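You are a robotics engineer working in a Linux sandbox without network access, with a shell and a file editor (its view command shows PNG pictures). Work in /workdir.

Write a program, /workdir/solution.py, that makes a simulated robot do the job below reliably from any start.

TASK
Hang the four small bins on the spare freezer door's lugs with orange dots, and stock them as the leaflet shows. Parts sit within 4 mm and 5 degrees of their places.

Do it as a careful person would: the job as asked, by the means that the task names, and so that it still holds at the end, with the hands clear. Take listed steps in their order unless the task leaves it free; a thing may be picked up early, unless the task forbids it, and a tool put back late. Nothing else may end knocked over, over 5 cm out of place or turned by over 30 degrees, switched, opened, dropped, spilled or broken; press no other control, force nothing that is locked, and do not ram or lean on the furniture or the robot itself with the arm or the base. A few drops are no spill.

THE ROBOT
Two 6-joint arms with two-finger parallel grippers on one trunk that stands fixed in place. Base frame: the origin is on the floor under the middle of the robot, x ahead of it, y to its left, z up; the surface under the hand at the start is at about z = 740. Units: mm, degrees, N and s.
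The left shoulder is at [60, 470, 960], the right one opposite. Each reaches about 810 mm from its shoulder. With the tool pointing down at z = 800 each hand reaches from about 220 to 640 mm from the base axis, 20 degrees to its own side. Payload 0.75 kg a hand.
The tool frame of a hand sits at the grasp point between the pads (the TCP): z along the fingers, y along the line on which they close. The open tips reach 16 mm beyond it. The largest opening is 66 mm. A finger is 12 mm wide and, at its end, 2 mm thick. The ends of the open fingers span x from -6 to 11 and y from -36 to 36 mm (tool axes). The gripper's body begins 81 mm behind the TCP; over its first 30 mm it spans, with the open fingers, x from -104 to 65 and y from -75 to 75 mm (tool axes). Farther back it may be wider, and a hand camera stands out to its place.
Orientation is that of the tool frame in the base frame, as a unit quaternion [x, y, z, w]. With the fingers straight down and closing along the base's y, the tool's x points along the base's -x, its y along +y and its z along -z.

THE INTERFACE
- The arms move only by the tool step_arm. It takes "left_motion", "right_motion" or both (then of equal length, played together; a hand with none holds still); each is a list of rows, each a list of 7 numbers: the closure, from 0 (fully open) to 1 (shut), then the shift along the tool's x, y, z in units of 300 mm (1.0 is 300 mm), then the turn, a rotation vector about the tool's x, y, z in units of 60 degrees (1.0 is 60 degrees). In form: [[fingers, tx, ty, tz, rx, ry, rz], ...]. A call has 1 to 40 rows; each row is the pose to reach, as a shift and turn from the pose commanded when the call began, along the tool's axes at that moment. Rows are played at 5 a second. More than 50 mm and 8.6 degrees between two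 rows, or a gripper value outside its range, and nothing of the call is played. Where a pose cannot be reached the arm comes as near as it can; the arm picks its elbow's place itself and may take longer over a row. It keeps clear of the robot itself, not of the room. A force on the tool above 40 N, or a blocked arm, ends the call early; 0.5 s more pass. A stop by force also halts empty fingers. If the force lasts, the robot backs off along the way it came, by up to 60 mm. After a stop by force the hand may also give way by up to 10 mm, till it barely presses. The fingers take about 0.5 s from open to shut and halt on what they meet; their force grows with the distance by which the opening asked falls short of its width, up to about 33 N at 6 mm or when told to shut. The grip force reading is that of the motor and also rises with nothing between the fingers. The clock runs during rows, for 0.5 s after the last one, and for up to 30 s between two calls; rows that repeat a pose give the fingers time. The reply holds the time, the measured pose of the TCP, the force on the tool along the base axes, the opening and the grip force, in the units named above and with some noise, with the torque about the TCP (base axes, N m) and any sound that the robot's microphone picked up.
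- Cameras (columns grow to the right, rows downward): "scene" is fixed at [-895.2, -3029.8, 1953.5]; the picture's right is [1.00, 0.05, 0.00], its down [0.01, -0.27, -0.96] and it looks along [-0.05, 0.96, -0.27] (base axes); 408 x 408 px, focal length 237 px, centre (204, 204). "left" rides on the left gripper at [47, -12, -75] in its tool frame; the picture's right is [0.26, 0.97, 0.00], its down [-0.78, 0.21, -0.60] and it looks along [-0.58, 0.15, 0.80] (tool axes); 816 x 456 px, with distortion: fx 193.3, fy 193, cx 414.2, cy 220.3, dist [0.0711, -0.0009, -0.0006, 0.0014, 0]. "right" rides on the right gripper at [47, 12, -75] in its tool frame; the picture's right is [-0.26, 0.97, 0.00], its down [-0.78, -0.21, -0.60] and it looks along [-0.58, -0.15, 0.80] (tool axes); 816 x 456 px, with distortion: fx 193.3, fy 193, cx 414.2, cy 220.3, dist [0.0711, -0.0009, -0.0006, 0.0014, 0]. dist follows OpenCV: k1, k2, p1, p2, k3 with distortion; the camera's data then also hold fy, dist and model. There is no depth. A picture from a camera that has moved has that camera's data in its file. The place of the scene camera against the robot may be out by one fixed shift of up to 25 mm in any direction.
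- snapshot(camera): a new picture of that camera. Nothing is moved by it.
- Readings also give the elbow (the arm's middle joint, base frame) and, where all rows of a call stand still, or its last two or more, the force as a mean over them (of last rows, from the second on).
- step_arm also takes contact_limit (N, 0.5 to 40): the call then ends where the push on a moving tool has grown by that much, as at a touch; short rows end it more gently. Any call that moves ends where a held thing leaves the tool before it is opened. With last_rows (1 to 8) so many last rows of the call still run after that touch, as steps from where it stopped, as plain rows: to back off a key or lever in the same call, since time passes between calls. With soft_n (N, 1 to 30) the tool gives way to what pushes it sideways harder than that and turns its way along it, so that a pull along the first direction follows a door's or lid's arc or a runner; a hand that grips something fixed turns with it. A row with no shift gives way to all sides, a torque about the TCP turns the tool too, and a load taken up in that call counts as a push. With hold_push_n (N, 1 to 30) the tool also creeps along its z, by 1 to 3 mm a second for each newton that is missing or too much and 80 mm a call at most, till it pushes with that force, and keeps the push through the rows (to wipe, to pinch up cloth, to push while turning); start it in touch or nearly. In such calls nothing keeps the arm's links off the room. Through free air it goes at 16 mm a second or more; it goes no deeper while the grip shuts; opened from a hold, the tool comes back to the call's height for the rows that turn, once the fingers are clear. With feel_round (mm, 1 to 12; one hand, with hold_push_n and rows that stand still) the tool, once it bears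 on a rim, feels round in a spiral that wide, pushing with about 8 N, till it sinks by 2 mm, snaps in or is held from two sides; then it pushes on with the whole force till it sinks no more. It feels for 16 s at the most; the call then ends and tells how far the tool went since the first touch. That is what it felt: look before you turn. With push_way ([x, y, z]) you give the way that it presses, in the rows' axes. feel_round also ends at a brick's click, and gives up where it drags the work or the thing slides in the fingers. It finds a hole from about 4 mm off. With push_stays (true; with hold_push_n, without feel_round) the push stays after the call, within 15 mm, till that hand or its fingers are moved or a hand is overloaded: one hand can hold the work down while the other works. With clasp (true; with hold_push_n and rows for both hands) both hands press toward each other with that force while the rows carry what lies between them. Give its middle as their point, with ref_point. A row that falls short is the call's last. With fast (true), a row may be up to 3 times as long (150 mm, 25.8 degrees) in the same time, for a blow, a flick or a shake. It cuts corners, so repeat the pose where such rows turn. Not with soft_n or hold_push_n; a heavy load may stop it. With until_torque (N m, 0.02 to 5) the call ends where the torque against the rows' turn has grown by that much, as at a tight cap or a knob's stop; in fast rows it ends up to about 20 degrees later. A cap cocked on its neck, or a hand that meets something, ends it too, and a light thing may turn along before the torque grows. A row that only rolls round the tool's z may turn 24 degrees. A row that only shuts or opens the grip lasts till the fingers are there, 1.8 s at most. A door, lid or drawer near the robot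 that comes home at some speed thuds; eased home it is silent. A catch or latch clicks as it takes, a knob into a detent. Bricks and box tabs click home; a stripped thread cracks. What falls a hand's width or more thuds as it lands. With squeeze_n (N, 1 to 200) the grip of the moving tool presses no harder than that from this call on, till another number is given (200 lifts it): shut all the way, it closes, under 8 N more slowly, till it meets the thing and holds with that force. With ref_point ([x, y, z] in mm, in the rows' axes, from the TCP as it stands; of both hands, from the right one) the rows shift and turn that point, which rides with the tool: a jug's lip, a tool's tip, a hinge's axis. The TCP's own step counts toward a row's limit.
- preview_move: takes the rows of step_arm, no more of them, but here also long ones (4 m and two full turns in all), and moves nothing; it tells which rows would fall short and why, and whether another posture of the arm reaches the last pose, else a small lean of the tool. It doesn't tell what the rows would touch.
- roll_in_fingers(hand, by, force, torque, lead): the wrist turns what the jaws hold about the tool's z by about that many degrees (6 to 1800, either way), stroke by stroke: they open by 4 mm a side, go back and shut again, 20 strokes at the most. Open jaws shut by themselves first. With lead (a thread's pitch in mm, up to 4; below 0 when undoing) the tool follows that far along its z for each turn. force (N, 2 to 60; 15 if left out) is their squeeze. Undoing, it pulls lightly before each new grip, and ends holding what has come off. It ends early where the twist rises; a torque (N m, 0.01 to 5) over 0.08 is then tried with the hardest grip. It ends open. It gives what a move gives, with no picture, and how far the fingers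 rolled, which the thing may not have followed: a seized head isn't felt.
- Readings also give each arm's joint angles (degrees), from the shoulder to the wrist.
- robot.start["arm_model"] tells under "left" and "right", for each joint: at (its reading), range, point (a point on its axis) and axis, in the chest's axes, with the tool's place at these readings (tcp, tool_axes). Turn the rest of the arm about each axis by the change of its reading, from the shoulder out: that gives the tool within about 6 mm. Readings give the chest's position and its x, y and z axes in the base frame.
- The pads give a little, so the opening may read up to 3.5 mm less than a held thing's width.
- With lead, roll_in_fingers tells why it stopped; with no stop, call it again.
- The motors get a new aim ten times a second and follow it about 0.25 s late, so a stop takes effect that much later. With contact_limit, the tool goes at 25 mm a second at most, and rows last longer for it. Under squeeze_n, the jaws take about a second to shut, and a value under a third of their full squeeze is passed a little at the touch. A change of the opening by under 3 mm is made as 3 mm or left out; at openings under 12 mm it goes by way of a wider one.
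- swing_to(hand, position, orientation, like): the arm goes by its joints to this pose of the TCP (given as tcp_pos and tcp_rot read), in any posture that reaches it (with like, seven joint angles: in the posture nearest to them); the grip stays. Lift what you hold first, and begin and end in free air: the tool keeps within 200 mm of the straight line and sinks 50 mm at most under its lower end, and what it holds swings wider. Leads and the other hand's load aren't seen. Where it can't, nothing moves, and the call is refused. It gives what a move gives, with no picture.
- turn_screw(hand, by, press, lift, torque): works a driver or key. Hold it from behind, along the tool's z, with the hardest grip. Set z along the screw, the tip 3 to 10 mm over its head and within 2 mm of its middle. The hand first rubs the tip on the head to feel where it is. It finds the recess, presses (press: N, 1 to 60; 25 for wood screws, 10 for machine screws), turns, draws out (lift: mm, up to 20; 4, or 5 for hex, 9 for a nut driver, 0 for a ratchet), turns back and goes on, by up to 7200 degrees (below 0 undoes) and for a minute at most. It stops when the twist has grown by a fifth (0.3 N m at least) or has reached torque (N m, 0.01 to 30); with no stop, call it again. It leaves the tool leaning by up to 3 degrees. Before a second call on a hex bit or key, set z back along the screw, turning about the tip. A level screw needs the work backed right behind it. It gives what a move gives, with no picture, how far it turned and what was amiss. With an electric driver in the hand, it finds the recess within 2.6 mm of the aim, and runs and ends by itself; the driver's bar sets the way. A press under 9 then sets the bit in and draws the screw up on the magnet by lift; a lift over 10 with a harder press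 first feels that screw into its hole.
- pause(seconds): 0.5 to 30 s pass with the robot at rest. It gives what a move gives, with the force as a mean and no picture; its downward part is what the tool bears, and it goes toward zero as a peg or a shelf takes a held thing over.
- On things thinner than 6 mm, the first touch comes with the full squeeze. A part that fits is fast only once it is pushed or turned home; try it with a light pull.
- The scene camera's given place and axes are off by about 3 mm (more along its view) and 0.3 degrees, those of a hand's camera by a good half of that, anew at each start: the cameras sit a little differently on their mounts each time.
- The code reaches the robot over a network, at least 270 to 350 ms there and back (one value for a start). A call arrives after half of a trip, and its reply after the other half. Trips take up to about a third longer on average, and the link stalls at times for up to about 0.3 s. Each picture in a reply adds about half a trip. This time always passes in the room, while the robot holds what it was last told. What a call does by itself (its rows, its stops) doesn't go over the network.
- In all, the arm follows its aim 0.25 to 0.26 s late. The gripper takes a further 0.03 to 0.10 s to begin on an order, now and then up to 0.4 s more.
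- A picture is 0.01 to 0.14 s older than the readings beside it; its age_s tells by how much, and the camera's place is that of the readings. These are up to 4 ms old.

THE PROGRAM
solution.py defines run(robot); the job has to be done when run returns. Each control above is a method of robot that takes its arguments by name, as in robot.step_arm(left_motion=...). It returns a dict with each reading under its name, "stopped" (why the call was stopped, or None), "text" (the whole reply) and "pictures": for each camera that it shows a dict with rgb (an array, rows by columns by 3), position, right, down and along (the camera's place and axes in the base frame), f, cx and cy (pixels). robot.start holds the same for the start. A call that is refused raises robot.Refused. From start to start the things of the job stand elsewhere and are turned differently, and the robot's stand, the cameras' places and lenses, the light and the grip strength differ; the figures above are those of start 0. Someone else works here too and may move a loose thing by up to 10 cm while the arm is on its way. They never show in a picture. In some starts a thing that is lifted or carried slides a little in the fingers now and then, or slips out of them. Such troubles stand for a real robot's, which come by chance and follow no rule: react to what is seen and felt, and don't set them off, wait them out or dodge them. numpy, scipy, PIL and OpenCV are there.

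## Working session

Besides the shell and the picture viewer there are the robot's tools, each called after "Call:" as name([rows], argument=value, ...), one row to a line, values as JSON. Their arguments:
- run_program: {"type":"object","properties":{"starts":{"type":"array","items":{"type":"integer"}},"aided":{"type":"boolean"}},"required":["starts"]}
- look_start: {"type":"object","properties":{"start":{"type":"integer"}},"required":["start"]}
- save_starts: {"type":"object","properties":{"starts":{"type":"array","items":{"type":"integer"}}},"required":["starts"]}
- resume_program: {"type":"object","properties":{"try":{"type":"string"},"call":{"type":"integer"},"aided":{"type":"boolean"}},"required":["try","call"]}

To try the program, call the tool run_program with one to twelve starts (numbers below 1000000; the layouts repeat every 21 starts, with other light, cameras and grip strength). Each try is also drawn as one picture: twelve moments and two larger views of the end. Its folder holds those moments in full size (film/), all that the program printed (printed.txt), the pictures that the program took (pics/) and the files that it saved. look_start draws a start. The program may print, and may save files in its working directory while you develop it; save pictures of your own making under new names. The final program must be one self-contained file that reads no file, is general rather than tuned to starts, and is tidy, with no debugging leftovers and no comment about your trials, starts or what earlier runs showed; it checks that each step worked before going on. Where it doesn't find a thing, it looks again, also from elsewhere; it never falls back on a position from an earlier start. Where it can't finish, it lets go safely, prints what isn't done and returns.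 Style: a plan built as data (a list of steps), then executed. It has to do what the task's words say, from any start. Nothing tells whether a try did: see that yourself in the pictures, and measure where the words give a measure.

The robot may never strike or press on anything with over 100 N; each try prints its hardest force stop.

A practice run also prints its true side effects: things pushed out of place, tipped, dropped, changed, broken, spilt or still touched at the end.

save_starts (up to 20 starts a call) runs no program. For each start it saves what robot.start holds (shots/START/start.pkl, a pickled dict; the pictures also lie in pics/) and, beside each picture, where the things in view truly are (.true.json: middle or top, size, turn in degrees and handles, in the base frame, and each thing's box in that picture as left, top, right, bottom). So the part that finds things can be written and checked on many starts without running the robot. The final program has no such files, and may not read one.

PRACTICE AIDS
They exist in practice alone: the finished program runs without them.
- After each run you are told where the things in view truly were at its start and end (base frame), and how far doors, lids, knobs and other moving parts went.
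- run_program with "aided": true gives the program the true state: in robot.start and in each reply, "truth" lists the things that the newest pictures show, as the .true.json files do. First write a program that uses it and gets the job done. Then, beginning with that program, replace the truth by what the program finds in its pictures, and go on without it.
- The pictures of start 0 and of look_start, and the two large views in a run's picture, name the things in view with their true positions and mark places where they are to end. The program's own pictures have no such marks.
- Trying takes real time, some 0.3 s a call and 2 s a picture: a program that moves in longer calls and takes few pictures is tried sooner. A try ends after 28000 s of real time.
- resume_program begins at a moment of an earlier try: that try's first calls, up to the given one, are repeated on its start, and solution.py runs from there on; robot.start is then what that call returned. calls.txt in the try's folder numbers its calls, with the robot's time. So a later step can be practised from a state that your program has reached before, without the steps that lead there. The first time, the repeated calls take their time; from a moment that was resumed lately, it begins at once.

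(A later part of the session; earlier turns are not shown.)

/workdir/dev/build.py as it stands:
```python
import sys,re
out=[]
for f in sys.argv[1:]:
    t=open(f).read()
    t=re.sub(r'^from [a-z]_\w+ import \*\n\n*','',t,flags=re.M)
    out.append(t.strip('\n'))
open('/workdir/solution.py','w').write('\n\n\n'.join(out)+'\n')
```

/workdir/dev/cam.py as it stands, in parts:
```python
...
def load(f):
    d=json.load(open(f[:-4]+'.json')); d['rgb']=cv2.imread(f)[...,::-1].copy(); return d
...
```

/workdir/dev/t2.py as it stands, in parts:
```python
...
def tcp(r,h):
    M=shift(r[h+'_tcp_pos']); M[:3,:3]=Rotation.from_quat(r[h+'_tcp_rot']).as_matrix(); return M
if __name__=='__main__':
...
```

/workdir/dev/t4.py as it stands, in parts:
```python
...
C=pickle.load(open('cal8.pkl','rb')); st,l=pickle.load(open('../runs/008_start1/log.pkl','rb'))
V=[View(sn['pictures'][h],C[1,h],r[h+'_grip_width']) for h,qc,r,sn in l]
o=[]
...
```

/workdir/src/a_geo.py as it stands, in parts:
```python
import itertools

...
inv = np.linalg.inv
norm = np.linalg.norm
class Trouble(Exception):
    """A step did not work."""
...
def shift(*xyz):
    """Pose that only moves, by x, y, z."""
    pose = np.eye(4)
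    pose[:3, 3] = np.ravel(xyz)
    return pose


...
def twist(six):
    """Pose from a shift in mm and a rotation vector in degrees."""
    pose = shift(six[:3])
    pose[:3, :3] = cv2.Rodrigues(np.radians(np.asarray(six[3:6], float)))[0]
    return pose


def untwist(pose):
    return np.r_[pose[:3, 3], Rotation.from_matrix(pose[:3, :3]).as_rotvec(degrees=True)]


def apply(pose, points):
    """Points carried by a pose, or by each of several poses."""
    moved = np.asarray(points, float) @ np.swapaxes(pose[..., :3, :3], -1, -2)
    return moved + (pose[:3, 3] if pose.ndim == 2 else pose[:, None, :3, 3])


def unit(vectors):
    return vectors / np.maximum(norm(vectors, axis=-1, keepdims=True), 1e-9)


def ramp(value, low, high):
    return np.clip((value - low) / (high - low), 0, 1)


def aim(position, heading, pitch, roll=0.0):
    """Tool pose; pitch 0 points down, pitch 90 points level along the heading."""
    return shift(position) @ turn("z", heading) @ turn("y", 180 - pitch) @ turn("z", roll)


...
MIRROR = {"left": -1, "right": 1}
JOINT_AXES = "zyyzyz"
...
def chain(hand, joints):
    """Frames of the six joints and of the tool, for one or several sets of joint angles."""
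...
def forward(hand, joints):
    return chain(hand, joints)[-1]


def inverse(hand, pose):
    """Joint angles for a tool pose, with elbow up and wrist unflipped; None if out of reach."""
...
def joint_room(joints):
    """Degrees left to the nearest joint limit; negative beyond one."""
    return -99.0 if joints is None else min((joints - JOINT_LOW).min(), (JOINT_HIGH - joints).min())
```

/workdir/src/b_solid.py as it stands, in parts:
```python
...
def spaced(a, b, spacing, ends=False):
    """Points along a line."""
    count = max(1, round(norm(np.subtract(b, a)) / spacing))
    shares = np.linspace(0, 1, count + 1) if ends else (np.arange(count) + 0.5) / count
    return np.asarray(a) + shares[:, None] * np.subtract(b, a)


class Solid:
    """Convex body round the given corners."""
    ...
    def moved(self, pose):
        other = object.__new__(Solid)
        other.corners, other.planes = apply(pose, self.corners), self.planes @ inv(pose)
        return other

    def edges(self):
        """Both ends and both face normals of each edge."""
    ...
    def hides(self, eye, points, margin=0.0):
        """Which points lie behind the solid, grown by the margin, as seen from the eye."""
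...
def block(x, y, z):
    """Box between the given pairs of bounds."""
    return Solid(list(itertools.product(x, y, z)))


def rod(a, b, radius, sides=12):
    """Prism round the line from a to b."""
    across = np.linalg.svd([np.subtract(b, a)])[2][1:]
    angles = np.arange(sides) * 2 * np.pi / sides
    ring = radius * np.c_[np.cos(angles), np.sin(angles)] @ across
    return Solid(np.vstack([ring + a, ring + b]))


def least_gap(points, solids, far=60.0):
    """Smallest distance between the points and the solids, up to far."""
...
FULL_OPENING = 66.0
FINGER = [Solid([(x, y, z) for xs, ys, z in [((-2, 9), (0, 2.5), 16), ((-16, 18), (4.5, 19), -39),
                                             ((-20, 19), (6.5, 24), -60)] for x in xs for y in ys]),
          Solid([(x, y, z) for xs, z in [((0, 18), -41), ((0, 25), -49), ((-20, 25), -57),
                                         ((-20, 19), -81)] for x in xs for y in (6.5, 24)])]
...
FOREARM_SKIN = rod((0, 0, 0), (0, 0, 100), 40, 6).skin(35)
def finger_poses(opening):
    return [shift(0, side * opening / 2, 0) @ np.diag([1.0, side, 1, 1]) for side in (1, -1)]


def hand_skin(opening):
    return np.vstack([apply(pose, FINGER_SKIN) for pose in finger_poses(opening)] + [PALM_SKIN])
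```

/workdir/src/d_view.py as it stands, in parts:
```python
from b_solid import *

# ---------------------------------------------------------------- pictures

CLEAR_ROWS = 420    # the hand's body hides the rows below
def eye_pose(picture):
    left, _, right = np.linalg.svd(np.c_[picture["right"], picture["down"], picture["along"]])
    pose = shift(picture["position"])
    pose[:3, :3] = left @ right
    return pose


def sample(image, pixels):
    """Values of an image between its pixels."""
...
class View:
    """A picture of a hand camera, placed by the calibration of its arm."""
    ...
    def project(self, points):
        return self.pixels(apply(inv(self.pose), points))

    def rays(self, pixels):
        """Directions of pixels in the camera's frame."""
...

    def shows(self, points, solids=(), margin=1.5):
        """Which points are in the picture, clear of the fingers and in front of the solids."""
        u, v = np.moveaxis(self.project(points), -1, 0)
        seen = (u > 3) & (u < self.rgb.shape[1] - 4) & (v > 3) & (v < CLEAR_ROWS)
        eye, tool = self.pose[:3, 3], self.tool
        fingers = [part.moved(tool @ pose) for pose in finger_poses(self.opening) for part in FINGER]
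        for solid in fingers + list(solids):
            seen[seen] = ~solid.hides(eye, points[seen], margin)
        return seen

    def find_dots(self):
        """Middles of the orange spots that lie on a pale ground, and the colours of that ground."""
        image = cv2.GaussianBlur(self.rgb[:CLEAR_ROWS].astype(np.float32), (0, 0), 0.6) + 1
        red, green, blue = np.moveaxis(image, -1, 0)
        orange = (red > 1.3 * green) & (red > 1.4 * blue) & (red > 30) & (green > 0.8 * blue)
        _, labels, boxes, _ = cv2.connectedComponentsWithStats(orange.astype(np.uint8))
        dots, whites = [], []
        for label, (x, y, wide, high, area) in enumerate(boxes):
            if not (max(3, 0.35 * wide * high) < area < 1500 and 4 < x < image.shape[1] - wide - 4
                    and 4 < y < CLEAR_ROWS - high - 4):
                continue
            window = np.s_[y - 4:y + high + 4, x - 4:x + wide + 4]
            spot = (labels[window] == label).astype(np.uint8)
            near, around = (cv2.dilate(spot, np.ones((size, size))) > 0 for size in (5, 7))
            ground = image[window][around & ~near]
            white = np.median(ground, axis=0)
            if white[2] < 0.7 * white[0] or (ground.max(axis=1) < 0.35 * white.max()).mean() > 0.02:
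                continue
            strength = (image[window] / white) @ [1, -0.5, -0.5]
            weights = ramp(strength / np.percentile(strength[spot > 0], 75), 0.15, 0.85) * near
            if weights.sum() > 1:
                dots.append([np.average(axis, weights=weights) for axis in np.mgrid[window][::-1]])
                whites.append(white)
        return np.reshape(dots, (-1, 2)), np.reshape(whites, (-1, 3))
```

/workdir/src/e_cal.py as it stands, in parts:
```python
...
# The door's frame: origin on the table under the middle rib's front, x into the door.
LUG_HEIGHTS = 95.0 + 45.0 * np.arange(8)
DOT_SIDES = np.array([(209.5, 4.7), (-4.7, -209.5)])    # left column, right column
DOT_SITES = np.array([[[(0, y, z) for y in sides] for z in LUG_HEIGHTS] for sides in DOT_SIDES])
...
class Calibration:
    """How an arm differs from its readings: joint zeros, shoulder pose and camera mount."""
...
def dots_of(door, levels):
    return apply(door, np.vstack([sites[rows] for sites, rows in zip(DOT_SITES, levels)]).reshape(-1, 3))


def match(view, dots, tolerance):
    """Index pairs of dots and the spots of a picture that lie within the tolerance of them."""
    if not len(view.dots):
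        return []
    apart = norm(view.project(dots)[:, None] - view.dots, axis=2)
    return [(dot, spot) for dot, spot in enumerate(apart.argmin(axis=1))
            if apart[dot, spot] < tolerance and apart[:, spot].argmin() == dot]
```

View /workdir/pics/m.png

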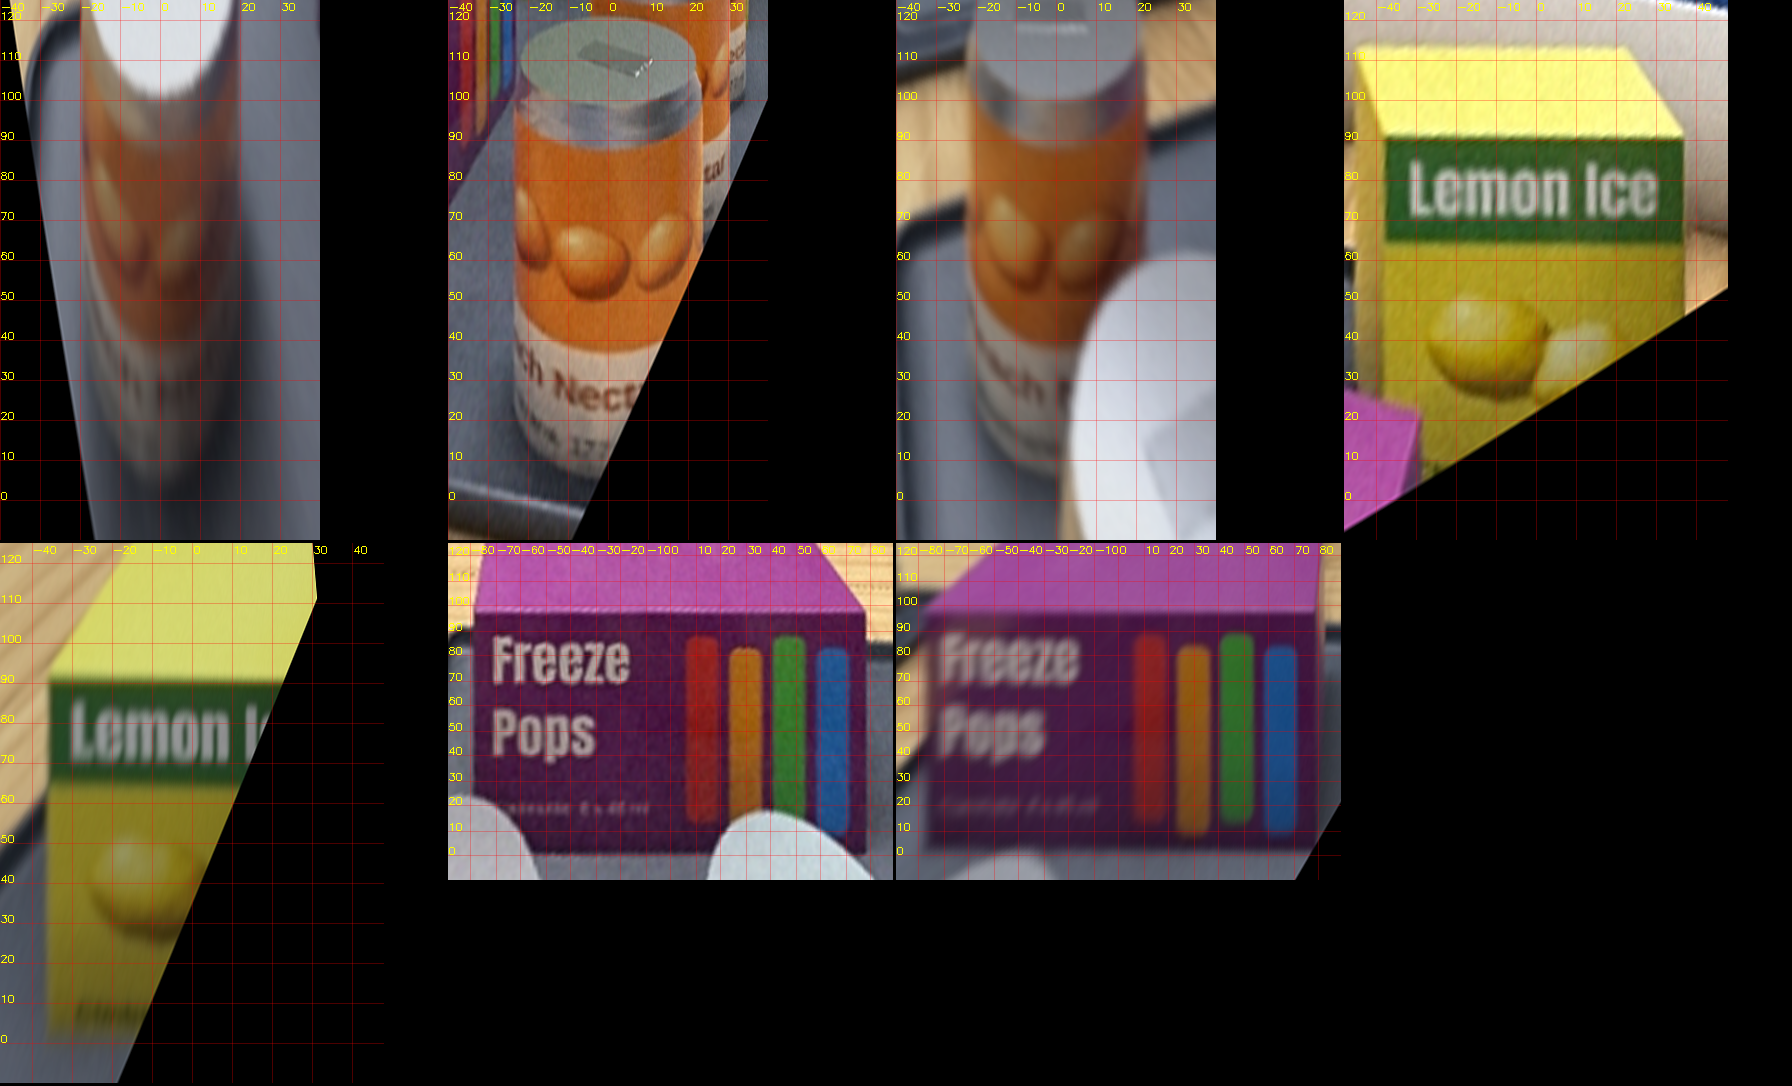

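```bash
cd /workdir/src; cat > c_shape.py <<'E'
from b_solid import *

# ------------------------------------------------------------------ things

BLUE, ORANGE, YELLOW, GREEN, PURPLE, PLAIN = range(6)


def edge_marks(solid, tint, along=None):
    """Marks on a solid's edges: point, direction, two face normals, outward way and tint."""
    return [np.r_[point, unit(b - a), first, second, first + second, tint]
            for a, b, first, second in solid.edges()
            if along is None or abs(unit(b - a) @ unit(along)) > 0.99
            for point in spaced(a, b, 4)]


def print_marks(a, b, normal, outward, tint):
    """Marks on the border of a colour printed on a face."""
    return [np.r_[point, unit(np.subtract(b, a)), normal, 0, 0, 0, outward, tint]
            for point in spaced(a, b, 4)]


def patches(xs, ys, zs, normal, tint):
    """Spots of known colour: point, normal and tint."""
    return [np.r_[point, normal, tint] for point in itertools.product(xs, ys, zs)]


class Shape:
    """A kind of thing. Its origin is under its middle; x points into the door when in place."""

    def __init__(self, name, size, tint, symmetry, solids, marks, coat):
        self.name, self.size, self.tint, self.symmetry = name, np.array(size, float), tint, symmetry
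        self.solids, self.marks, self.coat = solids, np.array(marks), np.array(coat)
        self.skin = np.vstack([solid.skin(14) for solid in solids])
        self.middle = shift(0, 0, size[2] / 2)


def bin_shape():
    corner = [(-30.5 - 8.3 * np.sin(a), 79 + 8.3 * np.cos(a), 56.7) for a in np.linspace(0, np.pi / 2, 4)]
    half = np.array([(-11, 87.3, 56.7)] + corner)
    rim = np.vstack([half, half[::-1] * [1, -1, 1]])
    marks, coat = [], []
    for a, b in zip(rim, rim[1:]):
        marks += edge_marks(rod(a, b, 3.2), BLUE, along=b - a)
        coat += [np.r_[point, 0, 0, 0, BLUE] for point in spaced(a, b, 12) if norm(b - a) > 8]
    walls = [block((-40, 42), (-88, 88), (0, 3)), block((-42, -36), (-90, 90), (0, 60)),
             block((39, 42), (-88, 88), (0, 60))]
    for side in (1, -1):
        ys = (side * 88, side * 96.5)
        marks += edge_marks(block((5, 30), ys, (49, 54)), BLUE)
        marks += edge_marks(block((23, 30), ys, (37, 49)), BLUE, along=np.array([0, 0, 1]))
        coat += patches((9, 17, 26), [side * 92], [52], (0, 0, 0), BLUE)
        coat += patches((-3, 37), [side * 87], [56.7], (0, 0, 0), PLAIN)
        walls += [block((-40, 42), (side * 85, side * 88), (0, 60)), block((5, 30), ys, (49, 54))]
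    coat += patches((-52, -25), (-60, -20, 20, 60), [56.7], (0, 0, 0), PLAIN)
    return Shape("bin", (84, 193, 60), BLUE, 360, walls, marks, coat)


def can_shape():
    label = rod((0, 0, 36.5), (0, 0, 87.5), 26, 40)
    marks, coat = edge_marks(label, ORANGE, along=np.array([0, 0, 1])), []
    for a, b, first, second in label.edges():
        if abs(a[2] - b[2]) < 1:
            side, cap = sorted((first, second), key=lambda normal: abs(normal[2]))
            marks += print_marks(a, b, side, cap, ORANGE)
    for angle in np.radians(np.arange(0, 360, 30)):
        x, y = np.cos(angle), np.sin(angle)
        coat += patches([26 * x], [26 * y], (46, 74, 82), (x, y, 0), ORANGE)
        coat += patches([18 * x], [18 * y], [98], (0, 0, 1), PLAIN)
    return Shape("can", (52, 52, 98), ORANGE, 0, [rod((0, 0, 0), (0, 0, 98), 26.3, 16)], marks, coat)


def pack_shape(name, size, tint, band=None):
    x, y, z = size[0] / 2, size[1] / 2, size[2]
    body = block((-x, x), (-y, y), (0, z))
    xs, ys = np.linspace(4 - x, x - 4, 3), np.linspace(4 - y, y - 4, 6)
    marks, coat = edge_marks(body, tint), patches(xs, ys, [z], (0, 0, 1), tint)
    for side in (1, -1):
        coat += patches(xs, [side * y], (25, z - 35, z - 8), (0, side, 0), tint)
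        if band:
            coat += patches([side * x], ys, (20, band - 8), (side, 0, 0), tint)
            coat += patches([side * x], ys[[0, -1]], (band + 4, z - 4), (side, 0, 0), GREEN)
            for height, way in ((band, -1), (z - 0.5, 1)):
                marks += print_marks((side * x, -y, height), (side * x, y, height), (side, 0, 0),
                                     (-0.01 * side, 0, way), GREEN)
        else:
            coat += patches([side * x], ys, [z - 5], (side, 0, 0), tint)
    return Shape(name, size, tint, 180, [body], marks, coat)


BIN, CAN = bin_shape(), can_shape()
CARTON = pack_shape("carton", (42, 76, 92), YELLOW, band=65)
BOX = pack_shape("box", (46, 158, 98), PURPLE)

# The door, in its own frame (see DOT_SITES).
LUG_HEIGHTS = 95.0 + 45.0 * np.arange(8)
DOOR = ([block((44, 90), (-240, 240), (0, 482)), block((14, 44), (-224, 224), (458, 482)),
         block((30, 44), (-224, 224), (0, 50))]
        + [block((0, 44), ys, (0, 482)) for ys in ((-224, -206), (-9, 9), (206, 224))]
        + [block((-56, 174), ys, (0, 24)) for ys in ((-216, -170), (170, 216))]
        + [block((10, 23), ys, (z - 5, z + 5)) for z in LUG_HEIGHTS
           for ys in ((-206, -197.5), (-17.5, 17.5), (197.5, 206))])


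class Thing:
    """One bin, can, carton or box, and where it was last seen."""

    def __init__(self, shape, pose):
        self.shape, self.pose = shape, pose
        self.place = None    # its pose on the door, once it is there

    @property
    def solids(self):
        return [solid.moved(self.pose) for solid in self.shape.solids]
E
python3 - <<'E'
t=open('e_cal.py').read()
t=t.replace("LUG_HEIGHTS = 95.0 + 45.0 * np.arange(8)\n","")
open('e_cal.py','w').write(t)
t=open('d_view.py').read()
t=t.replace("from b_solid import *","from c_shape import *")
a=t.index("    def shows("); b=t.index("    def find_dots")
t=t[:a]+'''    @functools.cached_property
    def clear(self):
        """Image that is 1 where neither the fingers nor the hand's body are in the way."""
        height, width = self.rgb.shape[:2]
        grid = np.stack(np.meshgrid(np.arange(1.5, width, 4), np.arange(1.5, height, 4)), axis=-1)
        eye = self.calibration.eye
        far = apply(eye, 300 * self.rays(grid.reshape(-1, 2)))
        hidden = np.any([part.moved(pose).hides(eye[:3, 3], far, 1.2)
                         for pose in finger_poses(self.opening) for part in FINGER], axis=0)
        clear = cv2.resize(1 - hidden.reshape(grid.shape[:2]).astype(np.float32), (width, height))
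        clear[:2] = clear[CLEAR_ROWS:] = clear[:, :2] = clear[:, -2:] = 0
        return clear

    @functools.cached_property
    def image(self):
        """The picture with the door's white as 1."""
        return cv2.GaussianBlur((self.rgb / self.calibration.white).astype(np.float32), (0, 0), 0.7)

    @functools.lru_cache(maxsize=60)
    def tint(self, tint):
        """How well each pixel has the tint, from 0 to 1."""
        red, green, blue = np.moveaxis(self.image, -1, 0)
        light = self.image.max(axis=-1) + 0.06
        if tint == BLUE:
            return (ramp((np.minimum(green, blue) - red) / light, 0.04, 0.14)
                    * ramp((blue - green) / light, -0.1, -0.03))
        if tint == ORANGE:
            return ramp((red - green) / light, 0.2, 0.3) * ramp((green - blue) / light, 0, 0.08)
        if tint == YELLOW:
            return (ramp((np.minimum(red, green) - blue) / light, 0.1, 0.25)
                    * ramp(abs(red - green) / light, 0.16, 0.08))
        if tint == GREEN:
            return ramp((green - np.maximum(red, blue)) / light, 0.08, 0.22)
        return ramp((np.minimum(red, blue) - green) / light, 0.1, 0.22)

    def shows(self, points, solids=()):
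        """Which points are in the picture, clear of the hand and in front of the solids."""
        seen, eye = sample(self.clear, self.project(points)) > 0.7, self.pose[:3, 3]
        for solid in solids:
            seen[seen] = ~solid.hides(eye, points[seen], 0.5)
        return seen

'''+t[b:]
open('d_view.py','w').write(t)
t=open('a_geo.py').read()
t=t.replace("import itertools","import functools\nimport itertools")
open('a_geo.py','w').write(t)
E
cat > g_arm.py <<'E'
from e_cal import *

# ------------------------------------------------------------------ motion

LINK_MASSES = np.array([0.8, 0.8, 0.32, 0.41, 0.12, 0.6])    # kg
LINK_MIDDLES = [(0, 0, 0), (20, 0, 220), (0, 0, 105), (0, 0, 50), (0, 0, 40), (0, 0, 85)]
SAG = np.array([0, 0.17, 0.19, 0.9, 0.5, 0])                 # degrees for each N m
FRICTION = np.array([0.25, 0, 0.4, 0.2, 0.13, 0.25])         # degrees
LOAD_FRICTION = np.array([0, 0.09, 0, 0, 0, 0])              # degrees for each N m


def gravity_torques(hand, joints):
    frames = chain(hand, joints)[:6]
    middles = np.array([apply(frame, middle) for frame, middle in zip(frames, LINK_MIDDLES)])
    torques = []
    for k, (frame, axis) in enumerate(zip(frames, JOINT_AXES)):
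        moment = np.cross(LINK_MASSES[k:] @ (middles[k:] - frame[:3, 3]), [0, 0, -9.81e-3])
        torques.append(moment @ (frame[:3, 2] * MIRROR[hand] if axis == "z" else frame[:3, 1]))
    return np.array(torques)


def joint_line(a, b, step):
    count = max(1, int(np.ceil(np.abs(b - a).max() / step)))
    return a + np.linspace(0, 1, count + 1)[1:, None] * (b - a)


class Arm:
    """One arm, driven so that its true tool, not its command, gets where it is sent."""

    def __init__(self, robot, hand):
        self.robot, self.hand = robot, hand
        self.note(robot.start)
        mount = inv(self.read_tool) @ eye_pose(robot.start["pictures"][hand])
        self.calibration = Calibration(hand, mount)
        self.closure, self.command = 0.0, None
        self.way, self.bias = np.zeros(6), np.zeros(6)
        self.held, self.hold = None, None    # the thing in the hand, and its pose in the tool's frame

    def note(self, reply):
        self.read_tool = shift(reply[f"{self.hand}_tcp_pos"])
        self.read_tool[:3, :3] = Rotation.from_quat(reply[f"{self.hand}_tcp_rot"]).as_matrix()
        self.joints = inverse(self.hand, self.read_tool)
        if self.joints is None:
            self.joints = np.delete(reply[f"{self.hand}_joint angles"], 2)
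        self.opening = reply[f"{self.hand}_grip_width"]

    @property
    def tool(self):
        return self.calibration.tool(self.joints)

    def look(self):
        picture = self.robot.snapshot(camera=self.hand)["pictures"][self.hand]
        view = View(picture, self.calibration, self.opening)
        self.joints = view.joints
        return view

    def lead(self, joints, way):
        """How far the command must lead the joints against their sag and friction."""
        torques = gravity_torques(self.hand, joints)
        return way * (FRICTION + LOAD_FRICTION * abs(torques)) - SAG * torques

    def take_over(self):
        """Make the commanded pose a known one."""
        self.command = self.joints + self.lead(self.joints, 0)
        pose = forward(self.hand, self.command)
        self.note(self.robot.swing_to(
            hand=self.hand, position=pose[:3, 3].tolist(), like=np.insert(self.command, 2, 0).tolist(),
            orientation=Rotation.from_matrix(pose[:3, :3]).as_quat().tolist()))
        self.way, self.bias = np.zeros(6), np.zeros(6)

    def send(self, commands, **options):
        """Play commanded joint angles, one set to a row."""
        for first in range(0, len(commands), 40):
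            part = commands[first:first + 40]
            steps = inv(forward(self.hand, self.command)) @ forward(self.hand, np.array(part))
            rows = [[self.closure] + (untwist(step) / np.repeat([300, 60], 3)).tolist() for step in steps]
            reply = self.robot.step_arm(**{f"{self.hand}_motion": rows}, **options)
            self.note(reply)
            self.command = part[-1]
            if reply["stopped"]:
                self.take_over()
                raise Trouble(f"the {self.hand} arm was stopped: {reply['stopped']}")

    def follow(self, path, speed, rests=1, free=True):
        """Follow a path of joint angles at so many mm a row; in free air, learn what it fell short."""
        if self.command is None:
            self.take_over()
        last, commands = self.joints, [self.command]
        for joints in path:
            self.way = np.clip(self.way + (joints - last) / 0.1, -1, 1)
            commands += list(joint_line(commands[-1], joints + self.lead(joints, self.way) + self.bias, 0.5))
            last = joints
        tools = forward(self.hand, np.array(commands))
        steps = np.array([untwist(step) for step in inv(tools[:-1]) @ tools[1:]])
        lengths = np.max([norm(steps[:, :3], axis=1), 5.5 * norm(steps[:, 3:], axis=1),
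                          5 * abs(np.diff(commands, axis=0)).max(axis=1)], axis=0)
        reached = np.r_[0, np.cumsum(lengths + 1e-6)]
        count = int(reached[-1] / speed) + (4 if reached[-1] > 3 * speed else 2)
        rates = np.minimum(np.minimum(np.arange(count), np.arange(count)[::-1]) + 1, 3)
        marks = np.cumsum(rates) / rates.sum() * reached[-1]
        rows = np.transpose([np.interp(marks, reached, angles) for angles in np.transpose(commands)])
        self.send(list(rows) + [rows[-1]] * rests)
        if free:
            self.bias = np.clip(self.bias + 0.8 * (last - self.joints), -2, 2)

    def line(self, start, goal, step=8.0):
        """Joint angles along a straight way of the tool; None if it leaves the arm's range."""
        move = untwist(inv(start) @ goal)
        count = int(max(norm(move[:3]), 4 * norm(move[3:])) / step) + 1
        path = [self.calibration.joints(start @ twist(move * share))
                for share in np.linspace(0, 1, count + 1)]
        if min(map(joint_room, path)) < -3 or abs(np.diff(path, axis=0)).max() > 2 * step:
            return None
        return np.array(path[1:])

    def glide(self, goal, speed=10.0, free=True):
        path = self.line(self.tool, goal)
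        if path is None:
            raise Trouble(f"the {self.hand} arm cannot go straight to its goal")
        self.follow(path, speed, free=free)

    def miss(self, goal, point=(0, 0, 0)):
        """How far a point of the tool is from its goal, a degree counting as a millimetre."""
        error = untwist(shift(-np.asarray(point)) @ inv(goal) @ self.tool @ shift(point))
        return max(norm(error[:3]), norm(error[3:]))

    def settle(self, goal, point=(0, 0, 0), tolerance=1.0, tries=4):
        """Correct the tool's pose till it is within the tolerance."""
        for _ in range(tries):
            if self.miss(goal, point) < tolerance:
                break
            self.glide(goal)
        return self.miss(goal, point)

    def grip(self, opening, squeeze=200, rows=3):
        """Set the fingers to an opening, or shut them on a thing."""
        if self.command is None:
            self.take_over()
        self.closure = 1 - opening / FULL_OPENING
        self.send([self.command] * rows, squeeze_n=squeeze)

    def solids(self):
        """The hand and forearm as they stand."""
        frames = self.calibration.frames(self.joints)
        return [Solid(apply(frames[6], hand_skin(self.opening))),
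                rod(frames[2][:3, 3], frames[4][:3, 3], 50, 6)]

    def clearance(self, path, solids, opening=None, far=60.0):
        """Least distance from the solids along a path, of the arm and of what it holds."""
        frames = self.calibration.frames(np.atleast_2d(path))
        skin = hand_skin(self.opening if opening is None else opening)
        if self.held:
            skin = np.vstack([skin, apply(self.hold, self.held.shape.skin)])
        far = least_gap(apply(frames[3], FOREARM_SKIN), solids, far)
        return least_gap(apply(frames[6], skin), solids, far)

    def route(self, goal, solids, margin=22.0):
        """A path of joint angles to the goal that keeps off the solids."""
        start, chance = self.joints, np.random.default_rng(0)
        ends = [self.clearance(joints, solids) - 2 for joints in (start, goal)]

        def open_way(a, b):
            path = joint_line(a, b, 1.5)
            needed = np.min([np.full(len(path), margin)] + [
                gap + 0.8 * abs(path - end).max(axis=1) for gap, end in zip(ends, (start, goal))], axis=0)
            return all(self.clearance(path[needed.round() == gap], solids, far=margin + 1) > gap - 1
                       for gap in np.unique(needed.round()))

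        trees, ways = ([[start]], [[goal]]), [(start, goal)] * open_way(start, goal)
        for attempt in range(400):
            if ways:
                break
            spread = 8 + attempt / 3
            via = start + (goal - start) * chance.uniform() + chance.normal(0, spread, 6) * [.6, .6, .6, 1, 1, 1]
            if joint_room(via) < 0 or self.clearance(via, solids) < margin + 10:
                continue
            links = [next((branch + [via] for branch in tree[:1] + tree[:0:-1][:3]
                           if open_way(branch[-1], via)), None) for tree in trees]
            if all(links):
                ways.append(links[0] + links[1][-2::-1])
            for tree, link in zip(trees, links):
                tree.extend([link] * bool(link))
        if not ways:
            raise Trouble(f"the {self.hand} arm finds no free way")
        return np.vstack([joint_line(a, b, 4) for a, b in zip(ways[0], ways[0][1:])])

    def travel(self, goal, solids, speed=30.0):
        joints = self.calibration.joints(goal)
        if joint_room(joints) < -3:
            raise Trouble(f"the {self.hand} arm cannot reach its goal")
        self.follow(self.route(joints, solids), speed, rests=2)
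E
cat > ../dev/ex3.py <<'E'
import pickle,time
np.set_printoptions(suppress=True,precision=2,linewidth=170)
CAL={'left':[(380,310,970,10,25,5),(390,260,1090,-55,45,-85),(430,240,1110,-55,30,-80),(450,290,990,-70,30,-70),(440,30,1010,5,20,50),(350,30,1040,-20,20,5),(300,110,1010,0,40,-15),(370,120,1090,5,70,85),(500,110,960,10,60,20),(440,340,1020,0,0,0)],
 'right':[(380,-120,1030,20,30,15),(320,-70,980,-10,25,-5),(400,0,1090,25,40,35),(360,100,1080,45,40,15),(460,-20,1010,45,40,-25),(430,10,1090,50,30,70),(400,-60,1080,55,20,60),(440,-120,1030,85,25,80),(420,-200,1000,60,55,90),(520,-220,1030,0,10,0)]}
def run(robot):
    obst=[block((590,800),(-200,450),(700,1240)),block((300,900),(-900,1000),(700,875)),block((-200,200),(-600,600),(600,850))]
    arms={h:Arm(robot,h) for h in CAL}; log=[]; door=None; T=[0,0]; cals={}
    for h,a in arms.items():
        a.grip(0); V=[]; oth=[o for o in arms.values() if o is not a][0]
        for p in CAL[h]:
            t=time.time(); M=aim(p[:3],*p[3:]); a.travel(M,obst+oth.solids()); T[0]+=time.time()-t; t=time.time()
            e=untwist(inv(M)@a.tool); sn=robot.snapshot(camera=h); T[1]+=time.time()-t
            log.append((h,a.opening,sn['pictures'][h],sn.get('truth'),e)); V.append(View(sn['pictures'][h],a.calibration,a.opening))
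        try: door,lv=a.calibration.settle(V,door); print(h,door[:3,3],lv.tolist(),sum(len(match(v,dots_of(door,lv),1)) for v in V))
        except Trouble as e: print(e)
        cals[h]=a.calibration.__dict__
        ms=[]
        for k in range(2):
            M=aim((450,200*-MIRROR[h]-20*k,950+20*k),0,30); a.travel(M,obst+oth.solids()) if k==0 else a.glide(M); m=[a.miss(M)]
            for i in range(3): a.glide(M); m.append(a.miss(M))
            ms.append(np.round(m,1))
        print(*ms)
        a.travel(aim((280,-430*MIRROR[h],1150),0,0),obst+oth.solids())
    print('T',np.round(T))
    pickle.dump(({k:v for k,v in robot.start.items() if k!='pictures'},log,cals),open('log.pkl','wb'))
E
python3 ../dev/build.py a_geo.py b_solid.py c_shape.py d_view.py e_cal.py g_arm.py ../dev/ex3.py
cat > ../dev/fake.py <<'E'
# dry run of solution.py against an ideal arm, to catch plain errors
import sys,pickle,time,numpy as np; sys.path.insert(0,'/workdir'); import solution as S
class R:
    class Refused(Exception): pass
    def __init__(s):
        s.start=pickle.load(open('/workdir/shots/1/start.pkl','rb')); s.r=dict(s.start); s.n=0; s.M={}
        for h in ('left','right'):
            M=S.shift(s.r[h+'_tcp_pos']); M[:3,:3]=S.Rotation.from_quat(s.r[h+'_tcp_rot']).as_matrix(); s.M[h]=M
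        s.mt={h:S.inv(s.M[h])@S.eye_pose(s.start['pictures'][h]) for h in s.M}
    def out(s):
        for h,M in s.M.items(): s.r[h+'_tcp_pos']=M[:3,3]; s.r[h+'_tcp_rot']=S.Rotation.from_matrix(M[:3,:3]).as_quat()
        s.r['stopped']=None; return dict(s.r)
    def swing_to(s,hand,position,orientation,like=None):
        M=S.shift(position); M[:3,:3]=S.Rotation.from_quat(orientation).as_matrix(); s.M[hand]=M; return s.out()
    def step_arm(s,**k):
        for h in s.M:
            rows=k.get(h+'_motion')
            if rows:
                P=[np.eye(4)]+[S.twist(np.array(r[1:])*np.repeat([300,60],3)) for r in rows]; s.n+=len(rows)
                for a,b in zip(P,P[1:]):
                    d=S.untwist(S.inv(a)@b); assert S.norm(d[:3])<50 and S.norm(d[3:])<8.6,d
                s.M[h]=s.M[h]@P[-1]; s.r[h+'_grip_width']=66*(1-rows[-1][0])
        return s.out()
    def snapshot(s,camera):
        C=s.M[camera]@s.mt[camera]; return {'pictures':{camera:dict(s.start['pictures'][camera],position=C[:3,3],right=C[:3,0],down=C[:3,1],along=C[:3,2])}}
r=R(); t=time.time(); S.run(r); print('rows',r.n,time.time()-t)
E
cd /tmp && python3 /workdir/dev/fake.py
```

```text
the left camera does not find the door's orange dots
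[ 7.4 10.8 10.  11.2] [7.1 6.3 6.4 6.2]
the right camera does not find the door's orange dots
[3.5 4.3 4.1 5.1] [4.1 4.6 4.5 5.4]
T [0. 0.]
rows 428 1.2964587211608887
```

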